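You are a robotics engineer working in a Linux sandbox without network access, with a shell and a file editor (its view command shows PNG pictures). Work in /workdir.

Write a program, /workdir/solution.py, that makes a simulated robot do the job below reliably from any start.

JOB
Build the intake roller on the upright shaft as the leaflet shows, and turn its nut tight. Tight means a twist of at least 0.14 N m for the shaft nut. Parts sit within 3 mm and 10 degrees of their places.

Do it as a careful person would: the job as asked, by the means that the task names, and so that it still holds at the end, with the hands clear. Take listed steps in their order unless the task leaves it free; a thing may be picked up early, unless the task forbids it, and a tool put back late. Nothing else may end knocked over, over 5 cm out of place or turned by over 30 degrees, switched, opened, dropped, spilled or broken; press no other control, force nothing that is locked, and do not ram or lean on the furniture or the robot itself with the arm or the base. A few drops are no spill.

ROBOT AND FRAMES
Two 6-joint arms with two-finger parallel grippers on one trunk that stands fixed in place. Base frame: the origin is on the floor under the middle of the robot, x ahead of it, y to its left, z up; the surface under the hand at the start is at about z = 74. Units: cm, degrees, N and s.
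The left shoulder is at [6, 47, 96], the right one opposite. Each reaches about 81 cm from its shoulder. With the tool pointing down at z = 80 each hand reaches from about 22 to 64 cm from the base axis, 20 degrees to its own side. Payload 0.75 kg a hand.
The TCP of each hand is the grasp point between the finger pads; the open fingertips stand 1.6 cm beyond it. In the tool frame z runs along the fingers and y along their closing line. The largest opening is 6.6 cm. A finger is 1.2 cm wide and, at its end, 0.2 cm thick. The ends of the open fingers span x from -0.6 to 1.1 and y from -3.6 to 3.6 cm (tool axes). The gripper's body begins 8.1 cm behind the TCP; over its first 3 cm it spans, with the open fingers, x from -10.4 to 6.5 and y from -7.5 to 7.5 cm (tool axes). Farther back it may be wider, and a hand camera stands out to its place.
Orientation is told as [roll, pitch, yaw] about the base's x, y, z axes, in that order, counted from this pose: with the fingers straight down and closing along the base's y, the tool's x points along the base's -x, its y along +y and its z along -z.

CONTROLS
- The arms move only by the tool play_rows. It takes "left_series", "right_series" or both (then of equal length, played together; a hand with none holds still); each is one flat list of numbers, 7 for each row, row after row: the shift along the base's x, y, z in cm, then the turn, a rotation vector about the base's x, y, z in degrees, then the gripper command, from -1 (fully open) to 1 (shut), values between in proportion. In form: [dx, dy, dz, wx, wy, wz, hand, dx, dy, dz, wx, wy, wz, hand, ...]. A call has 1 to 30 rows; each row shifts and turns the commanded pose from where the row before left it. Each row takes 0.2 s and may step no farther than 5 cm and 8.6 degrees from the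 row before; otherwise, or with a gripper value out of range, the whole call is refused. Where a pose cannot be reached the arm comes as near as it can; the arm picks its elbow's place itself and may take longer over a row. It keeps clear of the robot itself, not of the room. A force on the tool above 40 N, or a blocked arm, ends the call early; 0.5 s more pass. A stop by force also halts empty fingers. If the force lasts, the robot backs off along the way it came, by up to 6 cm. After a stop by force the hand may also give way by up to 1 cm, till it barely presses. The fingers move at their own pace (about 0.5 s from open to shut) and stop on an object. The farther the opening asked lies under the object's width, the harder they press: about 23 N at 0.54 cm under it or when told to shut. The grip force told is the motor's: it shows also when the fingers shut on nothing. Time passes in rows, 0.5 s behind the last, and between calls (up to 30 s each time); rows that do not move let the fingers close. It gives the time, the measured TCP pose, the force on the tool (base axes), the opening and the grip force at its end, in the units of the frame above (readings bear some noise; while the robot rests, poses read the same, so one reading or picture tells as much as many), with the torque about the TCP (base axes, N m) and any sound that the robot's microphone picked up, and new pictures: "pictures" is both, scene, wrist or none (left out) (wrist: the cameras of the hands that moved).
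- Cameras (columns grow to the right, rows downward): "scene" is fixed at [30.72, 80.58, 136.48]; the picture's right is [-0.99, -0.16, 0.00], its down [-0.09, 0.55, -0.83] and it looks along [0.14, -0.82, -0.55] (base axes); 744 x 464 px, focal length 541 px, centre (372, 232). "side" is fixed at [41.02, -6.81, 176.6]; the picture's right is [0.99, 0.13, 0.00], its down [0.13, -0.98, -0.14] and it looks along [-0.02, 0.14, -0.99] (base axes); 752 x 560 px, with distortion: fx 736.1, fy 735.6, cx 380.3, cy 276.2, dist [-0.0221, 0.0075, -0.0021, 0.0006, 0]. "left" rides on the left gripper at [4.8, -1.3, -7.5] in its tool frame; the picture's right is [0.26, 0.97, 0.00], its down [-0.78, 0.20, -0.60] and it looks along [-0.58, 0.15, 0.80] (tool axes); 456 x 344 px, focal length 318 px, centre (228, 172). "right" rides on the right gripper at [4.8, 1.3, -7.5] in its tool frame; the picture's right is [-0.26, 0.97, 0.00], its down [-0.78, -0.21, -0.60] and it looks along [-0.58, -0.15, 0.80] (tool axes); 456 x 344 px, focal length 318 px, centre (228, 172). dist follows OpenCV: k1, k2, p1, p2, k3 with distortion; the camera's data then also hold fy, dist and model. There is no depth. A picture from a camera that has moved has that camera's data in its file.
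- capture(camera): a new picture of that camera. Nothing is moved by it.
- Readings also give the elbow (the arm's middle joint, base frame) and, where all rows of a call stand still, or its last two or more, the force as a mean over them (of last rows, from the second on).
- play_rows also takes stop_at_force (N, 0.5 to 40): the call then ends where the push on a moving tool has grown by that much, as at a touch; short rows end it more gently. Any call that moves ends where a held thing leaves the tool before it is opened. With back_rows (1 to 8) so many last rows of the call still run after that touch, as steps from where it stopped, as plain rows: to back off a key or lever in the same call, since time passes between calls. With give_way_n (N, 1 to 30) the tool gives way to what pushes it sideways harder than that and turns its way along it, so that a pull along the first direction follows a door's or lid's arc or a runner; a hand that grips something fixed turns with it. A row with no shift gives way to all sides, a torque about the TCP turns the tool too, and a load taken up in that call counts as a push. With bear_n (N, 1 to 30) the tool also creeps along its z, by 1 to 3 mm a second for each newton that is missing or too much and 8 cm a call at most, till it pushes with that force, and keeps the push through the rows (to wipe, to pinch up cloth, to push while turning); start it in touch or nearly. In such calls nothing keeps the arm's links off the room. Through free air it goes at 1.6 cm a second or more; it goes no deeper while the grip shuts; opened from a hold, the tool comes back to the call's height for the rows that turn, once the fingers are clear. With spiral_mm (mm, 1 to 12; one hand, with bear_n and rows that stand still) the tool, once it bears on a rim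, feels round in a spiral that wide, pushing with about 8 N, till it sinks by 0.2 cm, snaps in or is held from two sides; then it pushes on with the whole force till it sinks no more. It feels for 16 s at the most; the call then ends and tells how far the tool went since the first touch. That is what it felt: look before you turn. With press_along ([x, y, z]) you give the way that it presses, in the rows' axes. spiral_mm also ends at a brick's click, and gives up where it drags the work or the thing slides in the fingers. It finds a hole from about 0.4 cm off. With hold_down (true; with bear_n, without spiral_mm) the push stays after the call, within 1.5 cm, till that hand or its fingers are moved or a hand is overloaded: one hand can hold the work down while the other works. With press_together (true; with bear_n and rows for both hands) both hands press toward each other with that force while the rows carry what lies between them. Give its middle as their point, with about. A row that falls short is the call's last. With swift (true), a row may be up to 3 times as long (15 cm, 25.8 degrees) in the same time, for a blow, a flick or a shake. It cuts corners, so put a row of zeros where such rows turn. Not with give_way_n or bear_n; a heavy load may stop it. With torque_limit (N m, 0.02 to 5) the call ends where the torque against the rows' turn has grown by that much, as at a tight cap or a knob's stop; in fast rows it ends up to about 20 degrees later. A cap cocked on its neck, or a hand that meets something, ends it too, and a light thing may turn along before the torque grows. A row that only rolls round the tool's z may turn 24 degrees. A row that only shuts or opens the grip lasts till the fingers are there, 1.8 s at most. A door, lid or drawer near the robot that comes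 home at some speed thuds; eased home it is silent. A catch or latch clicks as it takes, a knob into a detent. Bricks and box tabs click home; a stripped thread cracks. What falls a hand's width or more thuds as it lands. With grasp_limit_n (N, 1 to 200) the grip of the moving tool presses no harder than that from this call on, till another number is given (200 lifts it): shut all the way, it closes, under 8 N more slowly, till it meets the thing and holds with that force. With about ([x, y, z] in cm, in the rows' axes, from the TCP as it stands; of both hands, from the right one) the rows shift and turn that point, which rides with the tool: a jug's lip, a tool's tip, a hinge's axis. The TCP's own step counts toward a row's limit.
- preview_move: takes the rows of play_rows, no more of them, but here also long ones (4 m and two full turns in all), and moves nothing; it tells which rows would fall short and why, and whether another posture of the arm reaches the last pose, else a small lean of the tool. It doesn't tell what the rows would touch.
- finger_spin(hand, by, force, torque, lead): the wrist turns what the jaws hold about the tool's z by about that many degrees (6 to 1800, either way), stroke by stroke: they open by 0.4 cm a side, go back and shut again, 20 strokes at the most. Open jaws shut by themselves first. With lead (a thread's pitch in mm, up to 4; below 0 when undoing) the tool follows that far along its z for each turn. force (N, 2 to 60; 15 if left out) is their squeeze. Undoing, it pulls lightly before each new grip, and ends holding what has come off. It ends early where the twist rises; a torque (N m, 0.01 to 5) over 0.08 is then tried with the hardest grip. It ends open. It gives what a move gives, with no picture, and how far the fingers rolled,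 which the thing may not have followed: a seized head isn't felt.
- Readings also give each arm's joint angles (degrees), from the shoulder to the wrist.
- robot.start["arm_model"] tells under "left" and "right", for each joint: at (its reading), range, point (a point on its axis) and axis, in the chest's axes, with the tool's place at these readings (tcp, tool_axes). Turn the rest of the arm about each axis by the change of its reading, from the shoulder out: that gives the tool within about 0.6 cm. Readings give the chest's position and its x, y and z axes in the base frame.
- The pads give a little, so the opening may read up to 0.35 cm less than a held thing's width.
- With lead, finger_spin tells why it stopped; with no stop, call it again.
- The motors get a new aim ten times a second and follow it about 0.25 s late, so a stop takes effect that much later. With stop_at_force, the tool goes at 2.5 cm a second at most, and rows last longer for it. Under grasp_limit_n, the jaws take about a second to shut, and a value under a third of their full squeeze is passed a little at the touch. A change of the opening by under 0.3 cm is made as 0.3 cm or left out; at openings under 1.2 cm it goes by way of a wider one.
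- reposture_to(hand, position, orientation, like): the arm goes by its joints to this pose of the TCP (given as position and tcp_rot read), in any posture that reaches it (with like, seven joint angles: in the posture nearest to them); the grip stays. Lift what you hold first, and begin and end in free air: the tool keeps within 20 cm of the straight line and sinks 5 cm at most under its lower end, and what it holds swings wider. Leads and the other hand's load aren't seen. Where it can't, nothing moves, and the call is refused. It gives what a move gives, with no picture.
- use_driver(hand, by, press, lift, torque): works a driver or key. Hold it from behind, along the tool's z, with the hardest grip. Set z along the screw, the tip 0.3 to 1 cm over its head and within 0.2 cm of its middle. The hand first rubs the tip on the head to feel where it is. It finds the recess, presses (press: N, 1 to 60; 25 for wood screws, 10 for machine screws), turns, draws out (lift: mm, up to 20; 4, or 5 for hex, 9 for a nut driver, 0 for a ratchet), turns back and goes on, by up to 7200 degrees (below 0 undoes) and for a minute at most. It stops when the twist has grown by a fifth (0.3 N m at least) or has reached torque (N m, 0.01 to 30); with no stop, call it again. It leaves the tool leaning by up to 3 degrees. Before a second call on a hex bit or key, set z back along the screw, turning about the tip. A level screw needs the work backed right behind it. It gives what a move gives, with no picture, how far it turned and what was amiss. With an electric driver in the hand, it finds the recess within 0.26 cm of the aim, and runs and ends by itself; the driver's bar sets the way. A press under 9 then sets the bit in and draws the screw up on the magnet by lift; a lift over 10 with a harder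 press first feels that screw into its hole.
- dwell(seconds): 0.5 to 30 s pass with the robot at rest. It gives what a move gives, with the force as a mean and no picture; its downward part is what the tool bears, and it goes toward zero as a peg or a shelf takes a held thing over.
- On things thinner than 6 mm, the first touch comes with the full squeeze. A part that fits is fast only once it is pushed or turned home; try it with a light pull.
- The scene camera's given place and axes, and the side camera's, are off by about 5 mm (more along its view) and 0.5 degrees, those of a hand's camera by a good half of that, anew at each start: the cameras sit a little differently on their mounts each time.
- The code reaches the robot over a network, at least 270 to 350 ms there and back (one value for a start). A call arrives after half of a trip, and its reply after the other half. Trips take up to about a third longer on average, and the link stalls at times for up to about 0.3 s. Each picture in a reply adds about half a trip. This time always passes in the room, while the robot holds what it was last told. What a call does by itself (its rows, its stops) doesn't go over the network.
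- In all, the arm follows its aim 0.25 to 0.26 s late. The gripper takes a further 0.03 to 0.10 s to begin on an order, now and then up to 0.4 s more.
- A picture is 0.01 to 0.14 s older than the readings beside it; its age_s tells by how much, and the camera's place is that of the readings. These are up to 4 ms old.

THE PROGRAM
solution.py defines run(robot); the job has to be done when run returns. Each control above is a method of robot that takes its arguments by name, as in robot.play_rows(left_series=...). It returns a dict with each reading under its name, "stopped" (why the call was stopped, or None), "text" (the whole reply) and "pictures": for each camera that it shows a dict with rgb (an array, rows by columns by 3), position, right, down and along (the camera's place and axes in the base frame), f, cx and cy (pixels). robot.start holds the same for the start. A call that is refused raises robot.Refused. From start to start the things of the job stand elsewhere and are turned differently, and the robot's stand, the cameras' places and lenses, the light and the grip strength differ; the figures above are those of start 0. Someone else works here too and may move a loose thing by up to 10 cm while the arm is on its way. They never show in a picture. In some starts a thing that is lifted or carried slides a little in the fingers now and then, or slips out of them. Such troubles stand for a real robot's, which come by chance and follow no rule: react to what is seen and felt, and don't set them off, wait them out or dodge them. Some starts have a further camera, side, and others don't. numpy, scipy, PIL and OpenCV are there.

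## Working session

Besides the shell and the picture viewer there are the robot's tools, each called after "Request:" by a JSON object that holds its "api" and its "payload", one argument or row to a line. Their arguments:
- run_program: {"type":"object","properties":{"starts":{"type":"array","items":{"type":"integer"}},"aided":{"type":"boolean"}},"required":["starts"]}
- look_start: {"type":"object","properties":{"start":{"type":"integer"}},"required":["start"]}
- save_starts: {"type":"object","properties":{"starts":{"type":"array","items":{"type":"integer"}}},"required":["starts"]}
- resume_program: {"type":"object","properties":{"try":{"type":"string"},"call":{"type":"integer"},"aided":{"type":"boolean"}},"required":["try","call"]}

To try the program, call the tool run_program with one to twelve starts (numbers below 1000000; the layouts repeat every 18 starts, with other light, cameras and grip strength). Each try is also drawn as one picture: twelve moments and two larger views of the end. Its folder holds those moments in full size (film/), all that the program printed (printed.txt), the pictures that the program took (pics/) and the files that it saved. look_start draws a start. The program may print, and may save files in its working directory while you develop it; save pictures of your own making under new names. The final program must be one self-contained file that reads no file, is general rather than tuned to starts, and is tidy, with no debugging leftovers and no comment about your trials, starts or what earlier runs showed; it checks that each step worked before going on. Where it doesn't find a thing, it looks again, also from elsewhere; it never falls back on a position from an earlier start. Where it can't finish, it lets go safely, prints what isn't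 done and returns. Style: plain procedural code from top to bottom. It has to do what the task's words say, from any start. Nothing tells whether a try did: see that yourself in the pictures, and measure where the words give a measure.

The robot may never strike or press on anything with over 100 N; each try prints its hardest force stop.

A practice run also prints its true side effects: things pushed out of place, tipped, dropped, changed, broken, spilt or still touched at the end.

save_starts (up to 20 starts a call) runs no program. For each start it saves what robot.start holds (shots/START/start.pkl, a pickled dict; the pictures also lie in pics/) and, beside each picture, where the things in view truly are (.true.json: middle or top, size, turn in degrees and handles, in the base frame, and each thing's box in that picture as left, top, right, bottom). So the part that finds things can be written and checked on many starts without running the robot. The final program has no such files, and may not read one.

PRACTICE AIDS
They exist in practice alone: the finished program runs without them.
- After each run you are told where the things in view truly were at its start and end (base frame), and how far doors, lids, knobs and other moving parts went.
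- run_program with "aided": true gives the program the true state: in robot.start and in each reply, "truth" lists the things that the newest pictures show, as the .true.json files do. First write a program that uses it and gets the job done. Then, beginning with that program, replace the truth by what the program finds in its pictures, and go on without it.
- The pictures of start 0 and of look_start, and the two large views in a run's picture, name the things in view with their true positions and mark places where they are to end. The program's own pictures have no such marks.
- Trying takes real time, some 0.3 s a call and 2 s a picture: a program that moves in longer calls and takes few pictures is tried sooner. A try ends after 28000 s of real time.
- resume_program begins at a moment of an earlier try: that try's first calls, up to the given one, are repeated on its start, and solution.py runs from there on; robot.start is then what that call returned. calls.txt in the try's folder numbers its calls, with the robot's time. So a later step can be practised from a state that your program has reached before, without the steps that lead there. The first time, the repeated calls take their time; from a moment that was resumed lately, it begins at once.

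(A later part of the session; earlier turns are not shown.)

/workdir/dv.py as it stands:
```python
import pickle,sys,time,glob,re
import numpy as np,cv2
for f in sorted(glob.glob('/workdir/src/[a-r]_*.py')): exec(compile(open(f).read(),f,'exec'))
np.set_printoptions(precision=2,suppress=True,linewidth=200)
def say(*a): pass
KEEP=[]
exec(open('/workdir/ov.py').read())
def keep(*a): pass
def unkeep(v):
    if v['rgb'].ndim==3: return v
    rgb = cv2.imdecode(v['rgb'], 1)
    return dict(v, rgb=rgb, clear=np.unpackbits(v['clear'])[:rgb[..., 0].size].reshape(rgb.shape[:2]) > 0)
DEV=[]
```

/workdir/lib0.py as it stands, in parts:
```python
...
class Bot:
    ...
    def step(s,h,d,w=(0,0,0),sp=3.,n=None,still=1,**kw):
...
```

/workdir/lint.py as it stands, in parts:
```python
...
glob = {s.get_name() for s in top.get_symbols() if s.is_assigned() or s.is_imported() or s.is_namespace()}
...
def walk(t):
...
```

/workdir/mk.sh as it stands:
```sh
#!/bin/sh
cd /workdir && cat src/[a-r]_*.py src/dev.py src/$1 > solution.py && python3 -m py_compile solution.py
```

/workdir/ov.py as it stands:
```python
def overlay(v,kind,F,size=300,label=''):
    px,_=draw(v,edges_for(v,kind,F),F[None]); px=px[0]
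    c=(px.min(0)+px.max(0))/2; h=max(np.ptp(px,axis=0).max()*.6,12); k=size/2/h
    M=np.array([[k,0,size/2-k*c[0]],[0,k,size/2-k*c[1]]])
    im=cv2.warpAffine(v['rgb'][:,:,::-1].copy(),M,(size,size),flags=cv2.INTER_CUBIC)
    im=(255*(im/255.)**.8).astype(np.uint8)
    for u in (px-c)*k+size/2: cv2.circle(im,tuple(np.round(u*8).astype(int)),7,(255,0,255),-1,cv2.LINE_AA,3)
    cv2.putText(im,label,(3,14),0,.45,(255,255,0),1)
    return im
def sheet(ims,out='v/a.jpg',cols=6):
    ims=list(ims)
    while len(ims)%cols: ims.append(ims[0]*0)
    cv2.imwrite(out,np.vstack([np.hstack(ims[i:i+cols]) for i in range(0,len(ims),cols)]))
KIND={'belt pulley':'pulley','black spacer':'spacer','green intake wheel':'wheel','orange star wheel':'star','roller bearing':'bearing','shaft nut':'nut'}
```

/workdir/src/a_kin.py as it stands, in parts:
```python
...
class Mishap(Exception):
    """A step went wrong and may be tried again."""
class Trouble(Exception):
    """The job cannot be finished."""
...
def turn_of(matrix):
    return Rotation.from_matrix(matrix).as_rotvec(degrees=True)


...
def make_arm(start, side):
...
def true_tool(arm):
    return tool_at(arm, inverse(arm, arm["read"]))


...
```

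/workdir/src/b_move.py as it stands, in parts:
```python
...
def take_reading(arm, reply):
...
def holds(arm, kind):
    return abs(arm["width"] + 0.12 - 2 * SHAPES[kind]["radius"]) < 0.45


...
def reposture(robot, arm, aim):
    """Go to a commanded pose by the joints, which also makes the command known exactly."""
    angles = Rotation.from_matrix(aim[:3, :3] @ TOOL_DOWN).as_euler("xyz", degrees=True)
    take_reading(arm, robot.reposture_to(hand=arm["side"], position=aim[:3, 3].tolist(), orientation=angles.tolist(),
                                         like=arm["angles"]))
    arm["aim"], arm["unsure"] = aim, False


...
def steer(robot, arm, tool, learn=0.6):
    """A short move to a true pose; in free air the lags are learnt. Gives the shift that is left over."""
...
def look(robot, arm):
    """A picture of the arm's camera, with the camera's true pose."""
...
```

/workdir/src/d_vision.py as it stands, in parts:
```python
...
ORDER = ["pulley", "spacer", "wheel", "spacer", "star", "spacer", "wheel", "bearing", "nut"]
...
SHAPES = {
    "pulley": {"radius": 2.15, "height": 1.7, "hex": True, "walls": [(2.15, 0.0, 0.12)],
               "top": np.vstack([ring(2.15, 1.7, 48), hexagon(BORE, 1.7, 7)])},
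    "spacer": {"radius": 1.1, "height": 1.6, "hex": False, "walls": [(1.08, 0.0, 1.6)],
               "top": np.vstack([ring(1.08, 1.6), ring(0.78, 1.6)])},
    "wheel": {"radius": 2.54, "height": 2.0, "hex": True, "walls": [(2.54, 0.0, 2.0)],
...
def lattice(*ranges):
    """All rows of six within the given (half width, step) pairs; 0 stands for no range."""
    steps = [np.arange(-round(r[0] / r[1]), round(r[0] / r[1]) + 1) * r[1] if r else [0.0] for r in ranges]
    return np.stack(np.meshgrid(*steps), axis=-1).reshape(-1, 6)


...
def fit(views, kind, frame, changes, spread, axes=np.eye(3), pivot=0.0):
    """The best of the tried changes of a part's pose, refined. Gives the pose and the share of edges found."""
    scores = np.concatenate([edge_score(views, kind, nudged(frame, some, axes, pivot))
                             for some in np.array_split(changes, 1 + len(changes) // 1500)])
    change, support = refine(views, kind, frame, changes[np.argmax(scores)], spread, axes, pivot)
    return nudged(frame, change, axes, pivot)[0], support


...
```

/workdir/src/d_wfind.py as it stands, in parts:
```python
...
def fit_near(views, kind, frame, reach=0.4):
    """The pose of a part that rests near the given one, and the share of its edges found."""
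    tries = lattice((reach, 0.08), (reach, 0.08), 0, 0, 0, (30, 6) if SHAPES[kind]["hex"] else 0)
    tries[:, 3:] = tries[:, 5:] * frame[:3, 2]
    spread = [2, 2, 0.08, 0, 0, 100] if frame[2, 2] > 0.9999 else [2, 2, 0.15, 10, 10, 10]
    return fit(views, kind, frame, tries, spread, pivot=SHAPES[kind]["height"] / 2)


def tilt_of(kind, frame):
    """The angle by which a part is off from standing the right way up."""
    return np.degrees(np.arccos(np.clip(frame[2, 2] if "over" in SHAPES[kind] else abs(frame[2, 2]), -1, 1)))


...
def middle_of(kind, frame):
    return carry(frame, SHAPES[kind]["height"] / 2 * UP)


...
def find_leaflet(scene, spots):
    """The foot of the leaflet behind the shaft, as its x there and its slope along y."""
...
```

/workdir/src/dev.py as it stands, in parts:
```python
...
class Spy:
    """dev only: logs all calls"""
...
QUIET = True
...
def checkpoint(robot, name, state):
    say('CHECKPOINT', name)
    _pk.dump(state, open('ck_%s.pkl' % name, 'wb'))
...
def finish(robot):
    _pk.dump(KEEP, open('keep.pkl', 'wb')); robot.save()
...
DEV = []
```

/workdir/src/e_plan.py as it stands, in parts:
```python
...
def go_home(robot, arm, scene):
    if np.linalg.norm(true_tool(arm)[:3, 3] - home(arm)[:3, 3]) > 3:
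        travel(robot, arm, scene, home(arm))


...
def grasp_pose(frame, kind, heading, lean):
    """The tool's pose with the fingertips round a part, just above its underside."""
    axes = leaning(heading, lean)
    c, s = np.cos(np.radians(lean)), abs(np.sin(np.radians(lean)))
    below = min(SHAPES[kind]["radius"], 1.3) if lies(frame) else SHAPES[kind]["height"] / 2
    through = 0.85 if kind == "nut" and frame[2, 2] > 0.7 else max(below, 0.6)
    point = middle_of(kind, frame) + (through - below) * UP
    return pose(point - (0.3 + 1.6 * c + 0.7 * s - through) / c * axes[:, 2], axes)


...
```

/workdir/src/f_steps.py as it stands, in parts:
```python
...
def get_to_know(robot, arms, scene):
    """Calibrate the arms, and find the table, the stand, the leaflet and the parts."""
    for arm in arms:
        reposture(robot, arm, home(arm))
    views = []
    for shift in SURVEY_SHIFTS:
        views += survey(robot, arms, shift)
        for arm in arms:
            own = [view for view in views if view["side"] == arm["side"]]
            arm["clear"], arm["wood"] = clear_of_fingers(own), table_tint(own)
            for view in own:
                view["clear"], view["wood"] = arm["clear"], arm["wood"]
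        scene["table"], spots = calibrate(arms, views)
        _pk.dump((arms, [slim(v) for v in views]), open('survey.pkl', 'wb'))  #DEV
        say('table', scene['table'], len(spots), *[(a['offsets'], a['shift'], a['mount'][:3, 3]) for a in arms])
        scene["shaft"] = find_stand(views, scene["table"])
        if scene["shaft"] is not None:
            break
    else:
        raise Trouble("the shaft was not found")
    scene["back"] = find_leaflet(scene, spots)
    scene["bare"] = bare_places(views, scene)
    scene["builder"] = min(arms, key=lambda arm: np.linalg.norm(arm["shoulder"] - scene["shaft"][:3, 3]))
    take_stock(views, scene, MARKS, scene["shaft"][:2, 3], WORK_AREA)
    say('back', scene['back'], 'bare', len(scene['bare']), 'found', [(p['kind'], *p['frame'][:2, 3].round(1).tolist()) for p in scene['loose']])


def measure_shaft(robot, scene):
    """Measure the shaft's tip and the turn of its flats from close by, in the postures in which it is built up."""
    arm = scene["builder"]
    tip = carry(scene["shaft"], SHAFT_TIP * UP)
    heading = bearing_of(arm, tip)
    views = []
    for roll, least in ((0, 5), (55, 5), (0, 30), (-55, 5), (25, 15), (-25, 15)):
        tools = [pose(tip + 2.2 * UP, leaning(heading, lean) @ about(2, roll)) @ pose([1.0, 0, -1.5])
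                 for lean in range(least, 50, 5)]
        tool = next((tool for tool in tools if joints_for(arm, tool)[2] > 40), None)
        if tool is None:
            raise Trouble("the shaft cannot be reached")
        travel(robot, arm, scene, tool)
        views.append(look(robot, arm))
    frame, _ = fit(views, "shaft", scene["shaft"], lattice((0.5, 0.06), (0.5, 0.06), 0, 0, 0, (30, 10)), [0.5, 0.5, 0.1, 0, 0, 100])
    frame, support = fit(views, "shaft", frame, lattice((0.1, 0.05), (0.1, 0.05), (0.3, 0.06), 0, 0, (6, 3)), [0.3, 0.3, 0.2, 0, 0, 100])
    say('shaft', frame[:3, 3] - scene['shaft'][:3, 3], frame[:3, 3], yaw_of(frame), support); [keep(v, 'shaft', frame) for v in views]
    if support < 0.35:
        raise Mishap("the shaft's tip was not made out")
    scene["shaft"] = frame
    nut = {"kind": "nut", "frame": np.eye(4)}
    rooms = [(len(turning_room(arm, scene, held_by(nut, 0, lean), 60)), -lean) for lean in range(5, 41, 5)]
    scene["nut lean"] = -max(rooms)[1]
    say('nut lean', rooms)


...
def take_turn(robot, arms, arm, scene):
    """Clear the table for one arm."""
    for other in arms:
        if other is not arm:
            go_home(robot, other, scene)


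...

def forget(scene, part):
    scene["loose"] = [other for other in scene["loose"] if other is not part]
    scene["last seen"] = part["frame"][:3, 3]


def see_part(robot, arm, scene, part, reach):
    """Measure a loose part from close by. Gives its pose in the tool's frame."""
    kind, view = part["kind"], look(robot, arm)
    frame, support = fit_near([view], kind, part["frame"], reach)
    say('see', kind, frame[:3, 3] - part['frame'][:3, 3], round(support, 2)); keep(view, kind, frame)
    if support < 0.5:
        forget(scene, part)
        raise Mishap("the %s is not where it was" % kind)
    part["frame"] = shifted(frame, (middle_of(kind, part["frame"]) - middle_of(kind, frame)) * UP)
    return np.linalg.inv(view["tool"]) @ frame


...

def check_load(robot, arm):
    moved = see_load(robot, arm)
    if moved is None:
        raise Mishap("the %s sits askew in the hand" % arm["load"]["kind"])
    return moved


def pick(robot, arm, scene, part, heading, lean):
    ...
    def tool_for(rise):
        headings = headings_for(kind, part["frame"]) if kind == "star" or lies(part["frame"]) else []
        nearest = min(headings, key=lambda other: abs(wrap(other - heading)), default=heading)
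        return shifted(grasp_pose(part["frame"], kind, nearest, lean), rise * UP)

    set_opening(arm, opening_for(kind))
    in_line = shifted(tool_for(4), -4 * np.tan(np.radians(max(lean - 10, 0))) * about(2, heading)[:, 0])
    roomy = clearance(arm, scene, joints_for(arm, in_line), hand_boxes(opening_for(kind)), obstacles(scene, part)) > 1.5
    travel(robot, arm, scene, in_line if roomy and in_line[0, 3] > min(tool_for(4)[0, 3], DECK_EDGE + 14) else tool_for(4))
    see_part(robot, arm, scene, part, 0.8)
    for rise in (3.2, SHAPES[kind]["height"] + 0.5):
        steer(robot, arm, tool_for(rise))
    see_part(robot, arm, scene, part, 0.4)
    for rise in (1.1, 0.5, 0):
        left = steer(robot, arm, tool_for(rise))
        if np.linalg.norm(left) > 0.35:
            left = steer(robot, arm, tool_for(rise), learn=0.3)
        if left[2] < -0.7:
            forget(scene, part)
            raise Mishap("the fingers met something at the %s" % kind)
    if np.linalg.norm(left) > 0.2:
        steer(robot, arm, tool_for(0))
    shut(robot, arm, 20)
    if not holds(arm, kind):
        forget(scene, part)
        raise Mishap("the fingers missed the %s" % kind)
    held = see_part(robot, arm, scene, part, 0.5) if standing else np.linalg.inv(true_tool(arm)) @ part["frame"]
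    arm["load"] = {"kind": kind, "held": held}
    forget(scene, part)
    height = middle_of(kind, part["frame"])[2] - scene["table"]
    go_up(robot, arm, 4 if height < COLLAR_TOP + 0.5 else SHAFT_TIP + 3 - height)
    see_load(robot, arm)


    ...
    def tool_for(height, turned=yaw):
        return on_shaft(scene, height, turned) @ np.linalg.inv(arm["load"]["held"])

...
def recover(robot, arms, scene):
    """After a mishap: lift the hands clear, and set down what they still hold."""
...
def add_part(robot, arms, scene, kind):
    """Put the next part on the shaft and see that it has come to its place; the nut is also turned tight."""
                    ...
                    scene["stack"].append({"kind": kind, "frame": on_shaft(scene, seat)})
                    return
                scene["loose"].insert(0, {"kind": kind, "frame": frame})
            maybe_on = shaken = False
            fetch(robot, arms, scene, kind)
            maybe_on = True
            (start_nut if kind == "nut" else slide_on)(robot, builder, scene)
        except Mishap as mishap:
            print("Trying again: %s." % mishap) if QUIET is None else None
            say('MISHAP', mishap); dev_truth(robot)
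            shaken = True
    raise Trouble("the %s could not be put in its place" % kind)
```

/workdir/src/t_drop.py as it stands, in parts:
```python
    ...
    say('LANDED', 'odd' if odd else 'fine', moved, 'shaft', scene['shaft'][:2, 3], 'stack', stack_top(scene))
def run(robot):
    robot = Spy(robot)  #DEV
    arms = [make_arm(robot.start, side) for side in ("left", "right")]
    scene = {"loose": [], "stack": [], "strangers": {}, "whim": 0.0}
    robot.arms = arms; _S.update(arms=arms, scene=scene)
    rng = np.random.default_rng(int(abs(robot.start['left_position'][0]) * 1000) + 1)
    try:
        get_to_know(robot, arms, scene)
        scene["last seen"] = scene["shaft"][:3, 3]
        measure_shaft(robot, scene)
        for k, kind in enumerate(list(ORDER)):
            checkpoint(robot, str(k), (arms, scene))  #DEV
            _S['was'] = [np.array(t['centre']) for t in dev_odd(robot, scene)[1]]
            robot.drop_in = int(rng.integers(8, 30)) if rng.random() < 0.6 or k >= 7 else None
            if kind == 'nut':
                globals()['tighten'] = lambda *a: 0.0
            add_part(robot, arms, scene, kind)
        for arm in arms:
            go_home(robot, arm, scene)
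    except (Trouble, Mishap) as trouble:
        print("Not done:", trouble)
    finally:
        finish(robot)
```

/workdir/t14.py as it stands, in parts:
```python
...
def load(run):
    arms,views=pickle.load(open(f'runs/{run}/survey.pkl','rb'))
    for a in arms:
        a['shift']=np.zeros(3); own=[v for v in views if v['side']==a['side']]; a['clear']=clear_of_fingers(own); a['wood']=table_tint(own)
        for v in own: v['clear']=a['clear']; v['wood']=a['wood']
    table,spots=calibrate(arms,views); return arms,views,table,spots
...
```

```bash
cd /workdir && python3 - <<'EOF'
import glob,re,numpy as np
for d in sorted(glob.glob('runs/02[68]_*')):
    side=None; out=[]
    for l in open(d+'/dbg.txt'):
        if l.startswith('table'): t=float(l.split()[1]); n=l.split()[2]
        if l.startswith('PICK'): side=l.split()[2][0]; hd=l.split()[3]; k=0
        m=re.match(r'see (\w+) \[(.*)\] (\S+)',l)
        if m:
            k+=1
            if k==2: out.append('%s%s:%+.2f'%(side,m[1][:2],float(m[2].split()[2])))
    print(d[5:],'%.2f'%t,n,' '.join(out[:13]))
EOF
```

```text
026_start56 73.79 2336 lpu:-0.01 rpu:+0.04 rsp:-0.03 rwh:-0.05 rsp:-0.01 rst:+0.03 rsp:-0.02
026_start57 74.09 2051 lpu:-0.03 lsp:+0.04 lwh:-0.00 lsp:+0.04 rst:+0.07 lst:+0.05 lsp:+0.00
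026_start58 73.83 2952 rpu:-0.11 rsp:-0.08 rwh:+0.01 lsp:-0.01 rsp:+0.04 rst:+0.07 lsp:-0.06 rsp:-0.00 rwh:-0.00 rbe:+0.02 rnu:+0.06
026_start60 74.41 2776 rpu:-0.04 lsp:-0.01 rsp:-0.11 rwh:-0.05 lsp:+0.01 rsp:-0.11 rst:+0.05 lsp:-0.04 rsp:-0.11 lwh:+0.00 rwh:-0.08 rbe:-0.03
026_start61 73.97 2374 rpu:+0.01 rsp:+0.00 lwh:-0.07 rwh:+0.19 lsp:-0.04 rsp:+0.13 rst:+0.10 lsp:-0.02 rsp:+0.12
026_start62 74.40 3147 rpu:-0.01 rpu:+0.06 rsp:+0.00 rwh:+0.05 rsp:-0.05 rst:+0.08 rsp:+0.02
026_start64 74.47 2508 lpu:+0.03 lsp:-0.03 lwh:-0.03 lsp:-0.01 lsp:-0.08 lst:+0.07 lst:+0.05 lst:+0.03 lst:+0.07
026_start65 74.21 2695 rpu:-0.05 rsp:-0.04 lwh:+0.03 rwh:-0.09 rsp:-0.03 rst:+0.04 rsp:-0.04 rsp:-0.00
026_start67 74.26 3426 rpu:-0.03 rsp:-0.07 rwh:-0.08 lsp:-0.03 rsp:-0.08 rst:+0.05 lsp:-0.03 rsp:-0.08
026_start68 74.11 2147 rpu:+0.05 lpu:-0.16 lsp:-0.04 lwh:-0.07 lsp:-0.03 lsp:-0.07 rst:+0.10 lst:-0.01 lst:+0.04 lst:+0.05 lst:+0.04 lst:+0.04 lst:+0.05
026_start69 74.62 2628 lpu:+0.01 lsp:-0.06 lwh:+0.01 lsp:-0.05 lsp:-0.02 lst:+0.09 lst:+0.05 lst:+0.10 lst:+0.06 lst:+0.07 lst:+0.07 lst:+0.06 lst:+0.07
026_start71 74.34 2033 rpu:-0.07 rsp:-0.03 rwh:-0.07 rsp:-0.10 rsp:-0.06 rsp:-0.01
028_start72 74.20 2173 lpu:-0.01 lpu:-0.09 lsp:+0.00 lsp:-0.04 lwh:-0.00 lsp:-0.02 rst:+0.11 lst:+0.06 lsp:-0.02 lwh:+0.03 rbe:+0.07 lbe:-0.02 lnu:+0.03
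028_start73 74.29 2938 lpu:-0.05 rpu:-0.14 rsp:-0.03 rwh:-0.06 rsp:-0.06 rsp:-0.02 rst:+0.06 rsp:-0.13 rwh:-0.08 rwh:-0.04 rbe:-0.07 rbe:+0.00 rnu:-0.01
028_start74 73.80 2529 lpu:-0.07 rpu:+0.04 rpu:+0.01 rsp:+0.02 rwh:-0.00 rsp:+0.02 rst:+0.05 rst:+0.07 rsp:+0.02 rsp:+0.02 lwh:-0.06 rwh:+0.05 rbe:-0.03
028_start75 74.16 2615 lpu:-0.04 lsp:+0.03 lwh:-0.04 lsp:+0.02 lsp:-0.03 rst:+0.05 lst:+0.03 lst:+0.05 lsp:-0.03 lwh:-0.00 lbe:-0.02 rnu:+0.02 lnu:+0.04
028_start77 74.02 2560 lpu:+0.00 lpu:-0.01 lsp:-0.03 lsp:-0.04 lwh:+0.03 lwh:+0.00 lsp:-0.02 rst:+0.10 lst:+0.06 lsp:-0.08
028_start79 74.04 2983 rpu:+0.01 rsp:+0.02 lwh:-0.09 rwh:+0.23 rsp:-0.01 rst:+0.10 lsp:-0.02 rsp:+0.15 lwh:-0.06 rwh:+0.22 rwh:+0.18 rwh:+0.23 rwh:+0.23
028_start80 74.42 2096 rpu:+0.00 rsp:-0.02 rwh:-0.01 rwh:-0.01 rsp:-0.05 rst:+0.08 rst:+0.03 rsp:-0.03 rsp:-0.01 lwh:-0.04 rwh:+0.03 rbe:+0.04 rnu:+0.03
028_start81 73.89 3481 rpu:-0.02 rsp:-0.05 rwh:-0.08 rsp:-0.02 rst:+0.01 rst:-0.00 rst:+0.05 rsp:-0.13 lwh:-0.06 rwh:-0.07 rbe:-0.01 rbe:-0.00 rnu:+0.03
```

```bash
cd /workdir && n=$(grep -n 'EXAMINE nut' runs/028_start80/dbg.txt | sed -n 1p | cut -d: -f1); sed -n "$n,+95p" runs/028_start80/dbg.txt | grep -v -e keep -e '^travel' -e steer | cut -c1-190 | head -36; echo; n=$(grep -n 'SET DOWN star' runs/028_start75/dbg.txt | sed -n 1p | cut -d: -f1); sed -n "$((n-3)),+62p" runs/028_start75/dbg.txt | grep -v -e '^travel' -e steer | cut -c1-190
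```

```text
EXAMINE nut [ 39.44 -14.87  74.42] [ 0.13 -0.37  0.61] tilt 179 0.89 3 @548 21:56
PICK nut right -60 -35 tilt 179 @549 21:56
see nut [ 0.02 -0.03  0.03] 0.94
see nut [0.02 0.02 0.03] 0.81
STOPPED stopped in row 3 (right hand): the held thing left the tool; the commanded pose is now the measured one ["right joints allow a turn about the tool's z of: [110.0, -230.0]", 'stopped 
MISHAP the right arm was stopped @560 21:56
LANDED odd [('nut', [39.1, -14.3, 74.7], 180)] shaft [46.04 -7.04] stack 16.400000000000002 @561 21:56
EXAMINE nut [ 39.22 -14.44  74.42] [-0.    0.13  0.61] tilt 179 0.82 3 @577 21:57
PICK nut right 150 -35 tilt 179 @578 21:57
see nut [-0.02  0.   -0.02] 0.89
see nut [-0.    0.04 -0.02] 0.86
STOPPED stopped in row 4 (right hand): the held thing left the tool; the commanded pose is now the measured one ["right joints allow a turn about the tool's z of: [230.0, -110.0]", 'stopped 
MISHAP the right arm was stopped @589 21:58
LANDED odd [('nut', [39.3, -14.5, 74.7], 180)] shaft [46.04 -7.04] stack 16.400000000000002 @590 21:58
EXAMINE nut [ 39.33 -14.48  74.42] [ 0.07 -0.02  0.6 ] tilt 180 0.87 3 @605 21:58
PICK nut right -61 -35 tilt 180 @606 21:58
see nut [ 0.01 -0.    0.03] 0.95
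see nut [-0.01 -0.03  0.04] 0.83
load nut tight [ 0.08 -0.    0.04] 0.46 wide [ 0.2   0.01 -0.04] [0.04 2.2  0.44] 0.61 held [ 0.32 -0.07  1.12] 2.48
  low way 0
load nut tight [-0.01  0.03  0.01] 0.66 wide [-0.08  0.03  0.15] [ 0.29 -2.23  2.98] 0.61 held [ 0.52 -0.06  1.08] 2.48
SET DOWN nut [ 37.97 -15.21  74.42] tilt 103 True @619 21:59
EXAMINE nut [ 37.97 -15.01  74.42] [-0.28 -0.24  1.26] tilt 90 0.81 3 @637 22:00
PICK nut right 99 0 tilt 90 @638 22:00
see nut [ 0.01  0.01 -0.01] 0.77
see nut [-0.01  0.01 -0.04] 0.77
load nut tight [ 0.04 -0.04  0.03] 0.35 wide [ 0.19 -0.1  -0.15] [ 0.    1.23 -0.78] 0.62 held [0.76 0.1  0.45] 2.49

load star tight [ 0.01 -0.01 -0.01] 0.67 wide [ 0.07  0.   -0.1 ] [0.22 0.08 0.  ] 0.67 held [0.27 0.06 1.96] 5.68
   keep 52
SET DOWN star [36.33  6.26 74.16] tilt 0 True @266 21:43
INJECT star [35.99  5.66 78.45] 0 @267 21:43
STOPPED stopped in row 3 (right hand): the held thing left the tool; the commanded pose is now the measured one ["right joints allow a turn about the tool's z of: [170.0, -180.0]", 'stopped 
MISHAP the right arm was stopped @268 21:43
LANDED odd [('star', [35.7, 7.0, 74.7], 0)] shaft [46.81 12.06] stack 10.5 @269 21:43
EXAMINE star [36.4   6.26 74.16] [0.03 0.03 0.72] tilt 1 0.75 3 @286 21:44
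   keep 53
PICK star left -60 5 tilt 0 @286 21:44
see star [-0.04  0.03  0.04] 0.8
   keep 54
see star [ 0.02 -0.    0.03] 0.72
   keep 55
see star [-0.02 -0.04  0.02] 0.75
   keep 56
load star tight [0. 0. 0.] 0.18 wide [0.21 0.02 0.02] [-0.22  5.36  1.52] 0.34 held [-0.01 -0.03  1.83] 5.59
   keep 57
load star tight [-0.01  0.01 -0.01] 0.22 wide [0.21 0.02 0.01] [-0.24  5.54  1.43] 0.35 held [-0.01 -0.03  1.83] 5.59
   keep 58
MISHAP the star sits askew in the hand @301 21:44
LANDED odd [('star', [46.2, 13.0, 94.0], 0)] shaft [46.81 12.06] stack 10.5 @302 21:44
load star tight [-0.  0. -0.] 0.25 wide [ 0.23  0.01 -0.03] [0.1  4.97 1.97] 0.36 held [-0.01 -0.03  1.83] 5.59
   keep 59
SET DOWN star [45.93 23.06 74.16] tilt 0 False @304 21:45
on shaft? star rate 0.00 None
   keep 60
on shaft? star rate 0.00 None
   keep 61
on tip? [0.4, 0.0, 0.0, 0.0, 0.0, 0.0, np.float64(0.01)] 27.62597061034405 [ 1.75  1.01 19.17]
   keep 62
```

```bash
cd /workdir && n=$(grep -n 'PICK nut right -60' runs/028_start80/dbg.txt | sed -n 1p | cut -d: -f1); sed -n "$n,+16p" runs/028_start80/dbg.txt | cut -c1-170; python3 - <<'EOF'
exec(open('dv.py').read())
k1=pickle.load(open('runs/028_start75/keep.pkl','rb'))
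log=pickle.load(open('runs/028_start80/log.pkl','rb'))
for i in range(555,561):
    n,kw,r=log[i]; print(i,n,{k:(len(v)//7 if k.endswith('series') else v) for k,v in kw.items()},r.get('right_position'),r.get('right_width'),r.get('right_gripper_force'))
sheet([overlay(unkeep(v),k,F,label=str(i)) for i in (52,55,56,57,58) for v,k,F in [k1[i]]],cols=5)
EOF
```

```text
PICK nut right -60 -35 tilt 179 @549 21:56
travel 2 2.4 [ 40.04 -16.06  80.39]
see nut [ 0.02 -0.03  0.03] 0.94
   keep 109
  steer [ 0.24  0.88 -0.56  0.29 -0.59  0.09] left [ 0.22  0.04 -0.51 -0.19  0.19  0.61] mm [0.91 2.22 1.53] F [-1.1 -1.2  2.5] bend 85
  steer [ 0.22  1.85 -0.57  0.6  -1.08 -0.83] left [ 0.1  -0.19 -0.21 -0.1   0.05  0.25] mm [0.97 1.27 2.16] F [-3.1 -1.7  2.6] bend 84
see nut [0.02 0.02 0.03] 0.81
   keep 110
  steer [ 0.12  0.7  -0.21  0.37 -0.65 -0.43] left [ 0.05 -0.09  0.11  0.08 -0.22 -0.15] mm [0.11 0.32 0.17] F [-2.9 -2.   2. ] bend 84
  steer [ 0.05  0.72  0.02  0.43 -0.74 -0.76] left [ 0.03 -0.24  0.19  0.11 -0.24 -0.14] mm [0.25 0.29 1.09] F [-2.7 -2.4  2.4] bend 84
  steer [ 0.03  0.44  0.1   0.4  -0.66 -0.65] left [-0.13  0.25  0.14  0.08  0.36 -0.51] mm [-2.07 -1.49 -2.01] F [-0.3 -0.6  1.7] bend 84
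  steer [-0.13  0.25  0.14  0.08  0.36 -0.51] left [-0.01  0.12  0.08 -0.09  0.4  -0.21] mm [-2.09 -0.79 -0.91] F [-1.4 -0.1  2.1] bend 84
STOPPED stopped in row 3 (right hand): the held thing left the tool; the commanded pose is now the measured one ["right joints allow a turn about the tool's z of: [110.0,
MISHAP the right arm was stopped @560 21:56
LANDED odd [('nut', [39.1, -14.3, 74.7], 180)] shaft [46.04 -7.04] stack 16.400000000000002 @561 21:56
travel 2 2.4 [ 34.65 -18.92  91.25]
travel 2 2.4 [ 41.15 -22.44  91.25]
555 play_rows {'right_series': 2} [39.77, -16.17, 77.04] 4.4 0.1
556 play_rows {'right_series': 2} [39.75, -16.17, 76.35] 4.4 0.0
557 play_rows {'right_series': 2} [39.98, -15.99, 76.16] 4.4 0.0
558 play_rows {'right_series': 2} [39.98, -16.06, 76.05] 4.4 0.0
559 play_rows {'right_series': 2, 'grasp_limit_n': 20} [39.99, -16.12, 76.02] 2.48 19.0
560 play_rows {'right_series': 4} [40.15, -16.1, 79.39] 0.0 26.0
```

View /workdir/v/a.jpg

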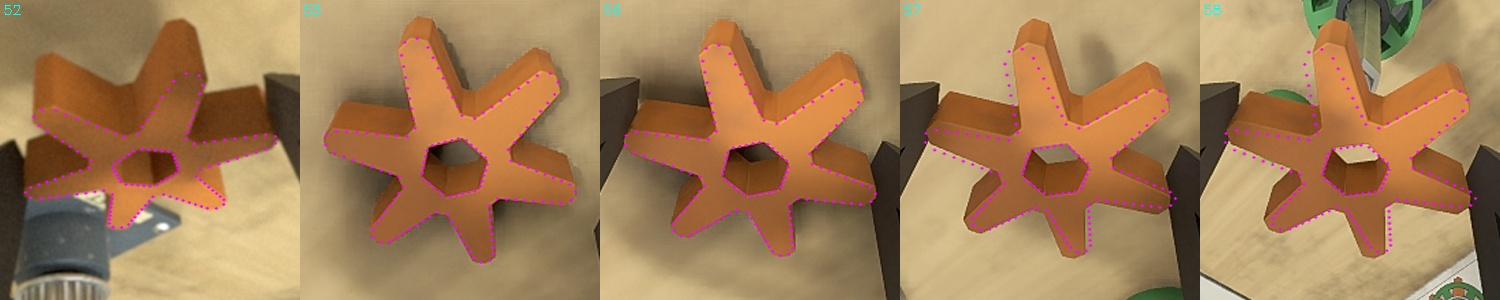

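```bash
cd /workdir && grep -h 'PICK bearing' runs/019*/dbg.txt runs/022*/dbg.txt runs/026_start{58,60}/dbg.txt runs/028*/dbg.txt | awk '{printf "%s/%s ", $3,$5}'; echo; n=$(grep -n 'PICK bearing' runs/026_start60/dbg.txt | sed -n 1p | cut -d: -f1); sed -n "$n,+40p" runs/026_start60/dbg.txt | grep -v -e keep -e steer | cut -c1-170 | head -12;  n=$(grep -n 'PICK bearing' runs/019_start0/dbg.txt | sed -n 1p | cut -d: -f1); sed -n "$n,+40p" runs/019_start0/dbg.txt | grep -v -e keep -e steer | cut -c1-170 | head -9; grep -h '^load' runs/02[268]*/dbg.txt | python3 -c "
import sys,re,collections,numpy as np
d=collections.defaultdict(list)
for l in sys.stdin:
    m=re.match(r'load (\w+) tight \[(.*?)\] (\S+) wide \[(.*?)\] \[(.*?)\] (\S+)',l)
    if m: d[m[1]].append([float(m[3]),float(m[6])])
for k,v in d.items():
    v=np.array(v); print(k,len(v),'tight',np.percentile(v[:,0],[1,5,10,50]).round(2),'best',np.percentile(v.max(1),[0,1,5,10,50]).round(2),'wide wins',(v[:,1]>v[:,0]+.1).sum())
"
```

```text
right/10 left/25 right/10 left/10 left/30 right/0 right/25 right/25 right/20 right/25 right/25 right/10 left/10 right/10 right/5 right/15 right/10 left/25 right/10 right/0 right/0 
PICK bearing right 52 25 @406 19:53
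travel 4 2.4 [32.33 11.34 80.38]
see bearing [-0.01 -0.04 -0.03] 0.9 colour 0.44
see bearing [ 0.01 -0.01 -0.03] 0.9 colour 0.45
see bearing [ 0.02  0.18 -0.03] 0.86 colour 0.43
load bearing tight [-0.04 -0.01 -0.03] 0.81 wide [-0.05 -0.01 -0.02] [ 0.12 -0.92  0.24] 0.8 held [ 0.15 -0.01  2.2 ] 2.74
travel 4 2.4 [45.22 -2.73 96.01]
STOPPED stopped in row 17 (right hand): the held thing left the tool; the commanded pose is now the measured one ["right joints allow a turn about the tool's z of: [170.0
MISHAP the right arm was stopped @420 19:53
TRUTH [('belt pulley', [46.0, -2.0, 78.4], 0), ('black spacer', [46.0, -2.0, 83.7], 0), ('green intake wheel', [46.0, -2.0, 81.9], 0), ('black spacer', [46.0, -2.0, 80.1]
travel 2 2.4 [44.36 -3.42 94.88]
on shaft? bearing colour at expected 0.38 25
PICK bearing right 40 10
travel 2 2.4 [48.77 -5.96 80.07]
see bearing [0.01 0.01 0.03] 0.8 colour 0.42
see bearing [0.01 0.01 0.02] 0.78 colour 0.40
see bearing [0.1  0.02 0.02] 0.76 colour 0.34
load bearing tight [-0.    0.   -0.01] 0.77 wide [ 0.01  0.02 -0.03] [-1.08 -0.58  0.11] 0.78 held [0.08 0.01 1.93] 2.73
SET DOWN bearing [34.7   4.15 74.14]
travel 3 2.4 [34.63  3.92 80.05]
STOPPED stopped in row 13 (right hand): the held thing left the tool; the commanded pose is now the measured one ['heard: thud', 'stopped in row 13 (right hand): the held
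pulley 120 tight [0.69 0.75 0.8  0.86] best [0.74 0.76 0.8  0.81 0.88] wide wins 4
spacer 345 tight [0.63 0.7  0.74 0.84] best [0.67 0.68 0.73 0.77 0.85] wide wins 4
wheel 176 tight [0.39 0.69 0.7  0.76] best [0.68 0.69 0.71 0.72 0.77] wide wins 3
star 196 tight [0.18 0.25 0.64 0.74] best [0.3  0.31 0.36 0.67 0.75] wide wins 7
bearing 46 tight [0.7  0.72 0.76 0.82] best [0.72 0.72 0.75 0.77 0.83] wide wins 0
nut 78 tight [0.34 0.51 0.63 0.8 ] best [0.55 0.6  0.64 0.67 0.82] wide wins 7
```

```bash
cd /workdir && python3 - <<'EOF'
import re
p='src/f_steps.py'; s=open(p).read()
a=s.index('def see_part('); b=s.index('def check_load(')
s=s[:a]+'''def see_part(robot, arm, part, reach):
    """Measure a loose part anew from close by. Gives whether it was made out."""
    kind, view = part["kind"], look(robot, arm)
    frame, support = fit_near([view], kind, part["frame"], reach)
    say('see', kind, frame[:3, 3] - part['frame'][:3, 3], round(support, 2)); keep(view, kind, frame)
    if support > 0.5:
        part["frame"] = frame
    return support > 0.5


def see_load(robot, arm):
    """Measure how the part sits in the hand. Gives how far it has shifted there, or None if it isn't made out."""
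    load, view = arm["load"], look(robot, arm)
    before = view["tool"] @ load["held"]
    frame, support = fit_held(view, load["kind"], before)
    say('load', load['kind'], (np.linalg.inv(view['tool']) @ frame - load['held'])[:3, 3], turn_of(frame[:3, :3] @ before[:3, :3].T) @ view['tool'][:3, :3], round(support, 2), 'held', load['held'][:3, 3], arm['width']); keep(view, load['kind'], frame)
    if support < 0.45:
        return None
    load["held"] = np.linalg.inv(view["tool"]) @ frame
    return np.linalg.norm(frame[:3, 3] - before[:3, 3])


'''+s[b:]
s=s.replace('''    see_part(robot, arm, scene, part, 0.8)
    for rise in (3.2, SHAPES[kind]["height"] + 0.5):
        steer(robot, arm, tool_for(rise))
    see_part(robot, arm, scene, part, 0.4)
    for rise in (1.1, 0.5, 0):
''','''    forget(scene, part)
    for reach, rises in ((0.8, []), (0.4, [3.2, SHAPES[kind]["height"] + 0.5])):
        for rise in rises:
            steer(robot, arm, tool_for(rise))
        if not see_part(robot, arm, part, reach):
            raise Mishap("the %s is not where it was" % kind)
    for rise in (1.1, 0.5, 0):
''')
s=s.replace('''        if left[2] < -0.7:
            forget(scene, part)
''','''        if left[2] < -0.7:
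''')
s=s.replace('''    if not holds(arm, kind):
        forget(scene, part)
        raise Mishap("the fingers missed the %s" % kind)
    held = see_part(robot, arm, scene, part, 0.5) if standing else np.linalg.inv(true_tool(arm)) @ part["frame"]
    arm["load"] = {"kind": kind, "held": held}
    forget(scene, part)
''','''    if not holds(arm, kind):
        raise Mishap("the fingers missed the %s" % kind)
    if standing:
        see_part(robot, arm, part, 0.5)
    held = np.linalg.inv(true_tool(arm)) @ part["frame"]
    held[1, 3] -= middle_of(kind, held)[1] - np.clip(middle_of(kind, held)[1], -0.12, 0.12)
    arm["load"] = {"kind": kind, "held": held}
''')
open(p,'w').write(s)
p='src/d_wfind.py'; s=open(p).read()
s=s.replace('''def tilt_of(kind, frame):''','''def fit_held(view, kind, before):
    """The pose of a part in the fingers, and the share of its edges found; in doubt it sits as it did before."""
    view["clear"] = np.ones_like(view["clear"])
    axes, pivot = view["tool"][:3, :3], SHAPES[kind]["height"] / 2
    slides, spins = lattice((0.9, 0.09), 0, (0.9, 0.15), 0, (32, 8), 0), lattice((0.3, 0.1), 0, (0.3, 0.15), 0, (8, 8), (15, 3))
    spins[:, 3:] = spins[:, 3:] * [1, 1, 0] + spins[:, 5:] * (before[:3, 2] @ axes)
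    still = fit([view], kind, before, lattice((0.06, 0.03), 0, 0, 0, 0, 0), [0.04, 0.04, 0.04, 0.5, 1, 2], axes, pivot)
    moved = fit([view], kind, before, np.vstack([slides, spins]), [1, 0.1, 1, 4, 30, 15], axes, pivot)
    return moved if moved[1] > still[1] + 0.1 else still


def tilt_of(kind, frame):''')
open(p,'w').write(s)
p='src/e_plan.py'; s=open(p).read()
s=s.replace('''through = 0.85 if kind == "nut" and frame[2, 2] > 0.7 else max(below, 0.6)''','''through = max(below, 0.85)''')
open(p,'w').write(s)
EOF
cat > t28.py <<'EOF'
exec(open('dv.py').read())
ims=[]
for d in sorted(glob.glob('runs/02[68]_*')):
    L=open(d+'/dbg.txt').read().split('\n'); K=None; n=0
    for i,l in enumerate(L):
        m=re.match(r'load (\w+) tight \[(.*?)\] (\S+) wide \[(.*?)\] \[(.*?)\] (\S+)',l)
        if m and max(float(m[3]),float(m[6]))<0.62 and n<2:
            K=K or pickle.load(open(d+'/keep.pkl','rb')); v,k,F=K[int(L[i+1].split()[1])]; v=unkeep(v); t=time.time(); n+=1
            G,s=fit_held(v,k,F); print(d[5:],k,m[3],m[6],'->',round(s,2),turn_of(G[:3,:3]@F[:3,:3].T)@v['tool'][:3,:3],l.split()[-1],'%.1fs'%(time.time()-t))
            ims.append(overlay(v,k,G,size=220))
sheet(ims[:12])
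EOF
python3 t28.py
```

```text
026_start64 star 0.27 0.36 -> 0.74 [-0.1  -1.71 -3.51] 5.62 0.2s
026_start64 star 0.17 0.31 -> 0.78 [-0.33 12.22 -5.73] 5.59 0.2s
028_start72 nut 0.54 0.55 -> 0.63 [-0.02 -0.54  0.69] 2.51 0.1s
028_start75 star 0.18 0.34 -> 0.69 [ 0.6  -5.95  3.56] 5.59 0.1s
028_start75 star 0.22 0.35 -> 0.68 [ 0.72 -5.67  3.45] 5.59 0.2s
028_start80 nut 0.46 0.61 -> 0.62 [-0.    0.14 -0.03] 2.48 0.1s
028_start81 star 0.6 0.6 -> 0.6 [0.07 0.22 0.22] 5.77 0.1s
```

View /workdir/v/a.jpg

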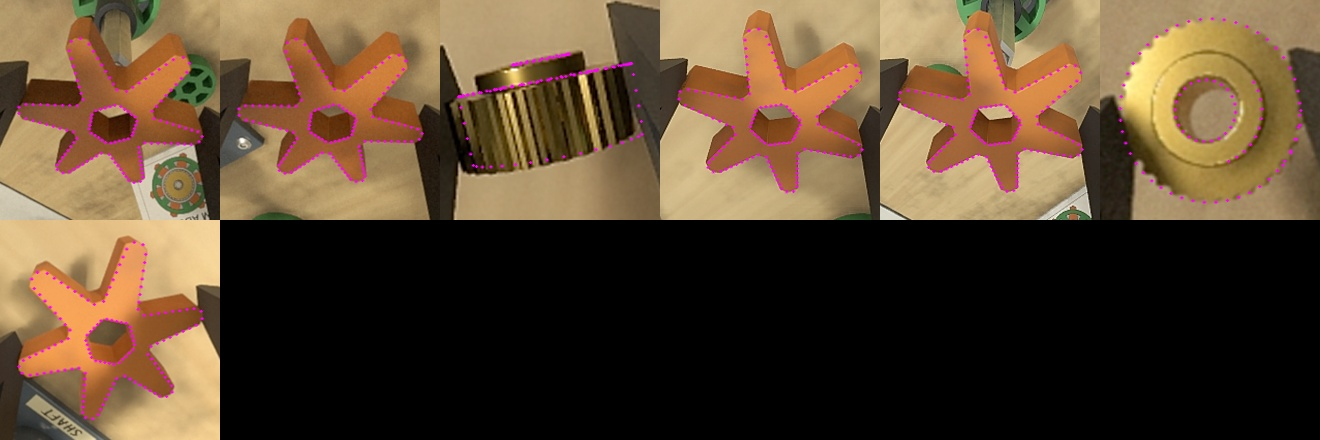

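```bash
cd /workdir && cat > src/g_main.py <<'EOF'
# ---------------------------------------------------------------- the job

def insist(step, robot, arms, scene):
    for _ in range(3):
        try:
            return step(robot, arms, scene)
        except Mishap as mishap:
            print("Trying again: %s." % mishap)
    raise Trouble("the work place could not be measured")


def park(robot, arms, scene):
    """Set down what the hands still hold, and take them away from the work."""
    recover(robot, arms, scene)
    for arm in arms:
        go_home(robot, arm, scene)


def run(robot):
    robot = Spy(robot)  #DEV
    arms = [make_arm(robot.start, side) for side in ("left", "right")]
    scene = {"loose": [], "stack": [], "strangers": {}, "whim": 0.0}
    try:
        insist(get_to_know, robot, arms, scene)
        insist(measure_shaft, robot, arms, scene)
        for kind in ORDER:
            checkpoint(robot, str(len(scene["stack"])), (arms, scene))  #DEV
            add_part(robot, arms, scene, kind)
        print("The roller is built.")
    except (Trouble, robot.Refused) as trouble:
        print("Not done, as %s. Not yet in place: %s." % (trouble, ", ".join(ORDER[len(scene["stack"]):])))
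    try:
        if "builder" in scene:
            insist(park, robot, arms, scene)
    except (Trouble, robot.Refused):
        print("Not done: the hands could not be taken away.")
    finish(robot)  #DEV
EOF
: > src/t_none.py
python3 - <<'EOF'
p='/workdir/src/f_steps.py'; s=open(p).read()
s=s.replace('''def measure_shaft(robot, scene):
    """Measure the shaft's tip and the turn of its flats from close by, in the postures in which it is built up."""
    arm = scene["builder"]
''','''def measure_shaft(robot, arms, scene):
    """Measure the shaft's tip and the turn of its flats from close by, in the postures in which it is built up."""
    arm = scene["builder"]
    take_turn(robot, arms, arm, scene)
''')
s=s.replace('''    scene["back"] = find_leaflet(scene, spots)
''','''    scene["last seen"] = scene["shaft"][:3, 3]
    scene["back"] = find_leaflet(scene, spots)
''')
s=s.replace('''print("Trying again: %s." % mishap) if QUIET is None else None''','''print("Trying again: %s." % mishap)''')
open(p,'w').write(s)
p='/workdir/src/b_move.py'; s=open(p).read()
s=s.replace('''    take_reading(arm, robot.reposture_to(hand=arm["side"], position=aim[:3, 3].tolist(), orientation=angles.tolist(),
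                                         like=arm["angles"]))
''','''    try:
        reply = robot.reposture_to(hand=arm["side"], position=aim[:3, 3].tolist(), orientation=angles.tolist(),
                                   like=arm["angles"])
    except robot.Refused:
        raise Mishap("the %s arm cannot take up its posture" % arm["side"]) from None
    take_reading(arm, reply)
''')
open(p,'w').write(s)
p='/workdir/src/t_drop.py'; s=open(p).read()
s=s.replace('measure_shaft(robot, scene)','measure_shaft(robot, arms, scene)').replace('def run(robot):','def print(*a, **k):\n    import builtins\n    if k or not a[0].startswith("Trying"): builtins.print(*a, **k)\ndef run(robot):')
open(p,'w').write(s)
EOF
cat > mkfinal.py <<'EOF'
"""final.py = the sources without dev statements"""
import ast, glob, re
DEVCALLS = ('say', 'keep', 'dev_probe', 'dev_truth', 'checkpoint', 'finish')
def is_dev(node):
    return isinstance(node, ast.Expr) and any(isinstance(n, ast.Call) and isinstance(n.func, ast.Name) and n.func.id in DEVCALLS for n in ast.walk(node))
parts = []
for f in sorted(glob.glob('src/[a-r]_*.py')):
    src = open(f).read(); lines = src.split('\n'); drop = {i for i, l in enumerate(lines) if l.rstrip().endswith('#DEV')}
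    stmts = [n for n in ast.walk(ast.parse(src)) if isinstance(n, ast.stmt)]
    for n in stmts:
        if is_dev(n):
            assert all(is_dev(m) for m in stmts if m.lineno == n.lineno), (f, n.lineno)
            drop |= set(range(n.lineno - 1, n.end_lineno))
    parts.append('\n'.join(l for i, l in enumerate(lines) if i not in drop).strip('\n'))
open('final.py', 'w').write('\n\n\n'.join(parts) + '\n')
EOF
python3 mkfinal.py && python3 lint.py final.py | grep -v 'unused local'; wc final.py; grep -n -i -E 'dev|say|keep\(|_pk' final.py; ./mk.sh t_none.py && python3 lint.py | grep -v 'unused local'
```

```text
unused globals ['run']
long lines [678, 760, 1184, 1185, 1231, 1470]
 1620 10207 79003 final.py
unused globals ['QUIET', 'dev_odd', 'dev_undo', 'run', 'unkeep']
long lines [683, 766, 1195, 1196, 1245, 1494, 1660, 1693, 1698, 1710, 1719, 1727, 1738]
```

```bash
cd /workdir && python3 - <<'EOF'
p='/workdir/src/g_main.py'; s=open(p).read()
s=s.replace('''def insist(step, robot, arms, scene):
    for _ in range(3):
        try:
            return step(robot, arms, scene)
        except Mishap as mishap:
            print("Trying again: %s." % mishap)
    raise Trouble("the work place could not be measured")
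''','''def insist(step, robot, arms, scene):
    for tries_left in (2, 1, 0):
        try:
            return step(robot, arms, scene)
        except Mishap as mishap:
            if not tries_left:
                raise Trouble(mishap) from None
            print("Trying again: %s." % mishap)
''')
open(p,'w').write(s)
EOF
./mk.sh t_none.py
```

```text
(no output)
```

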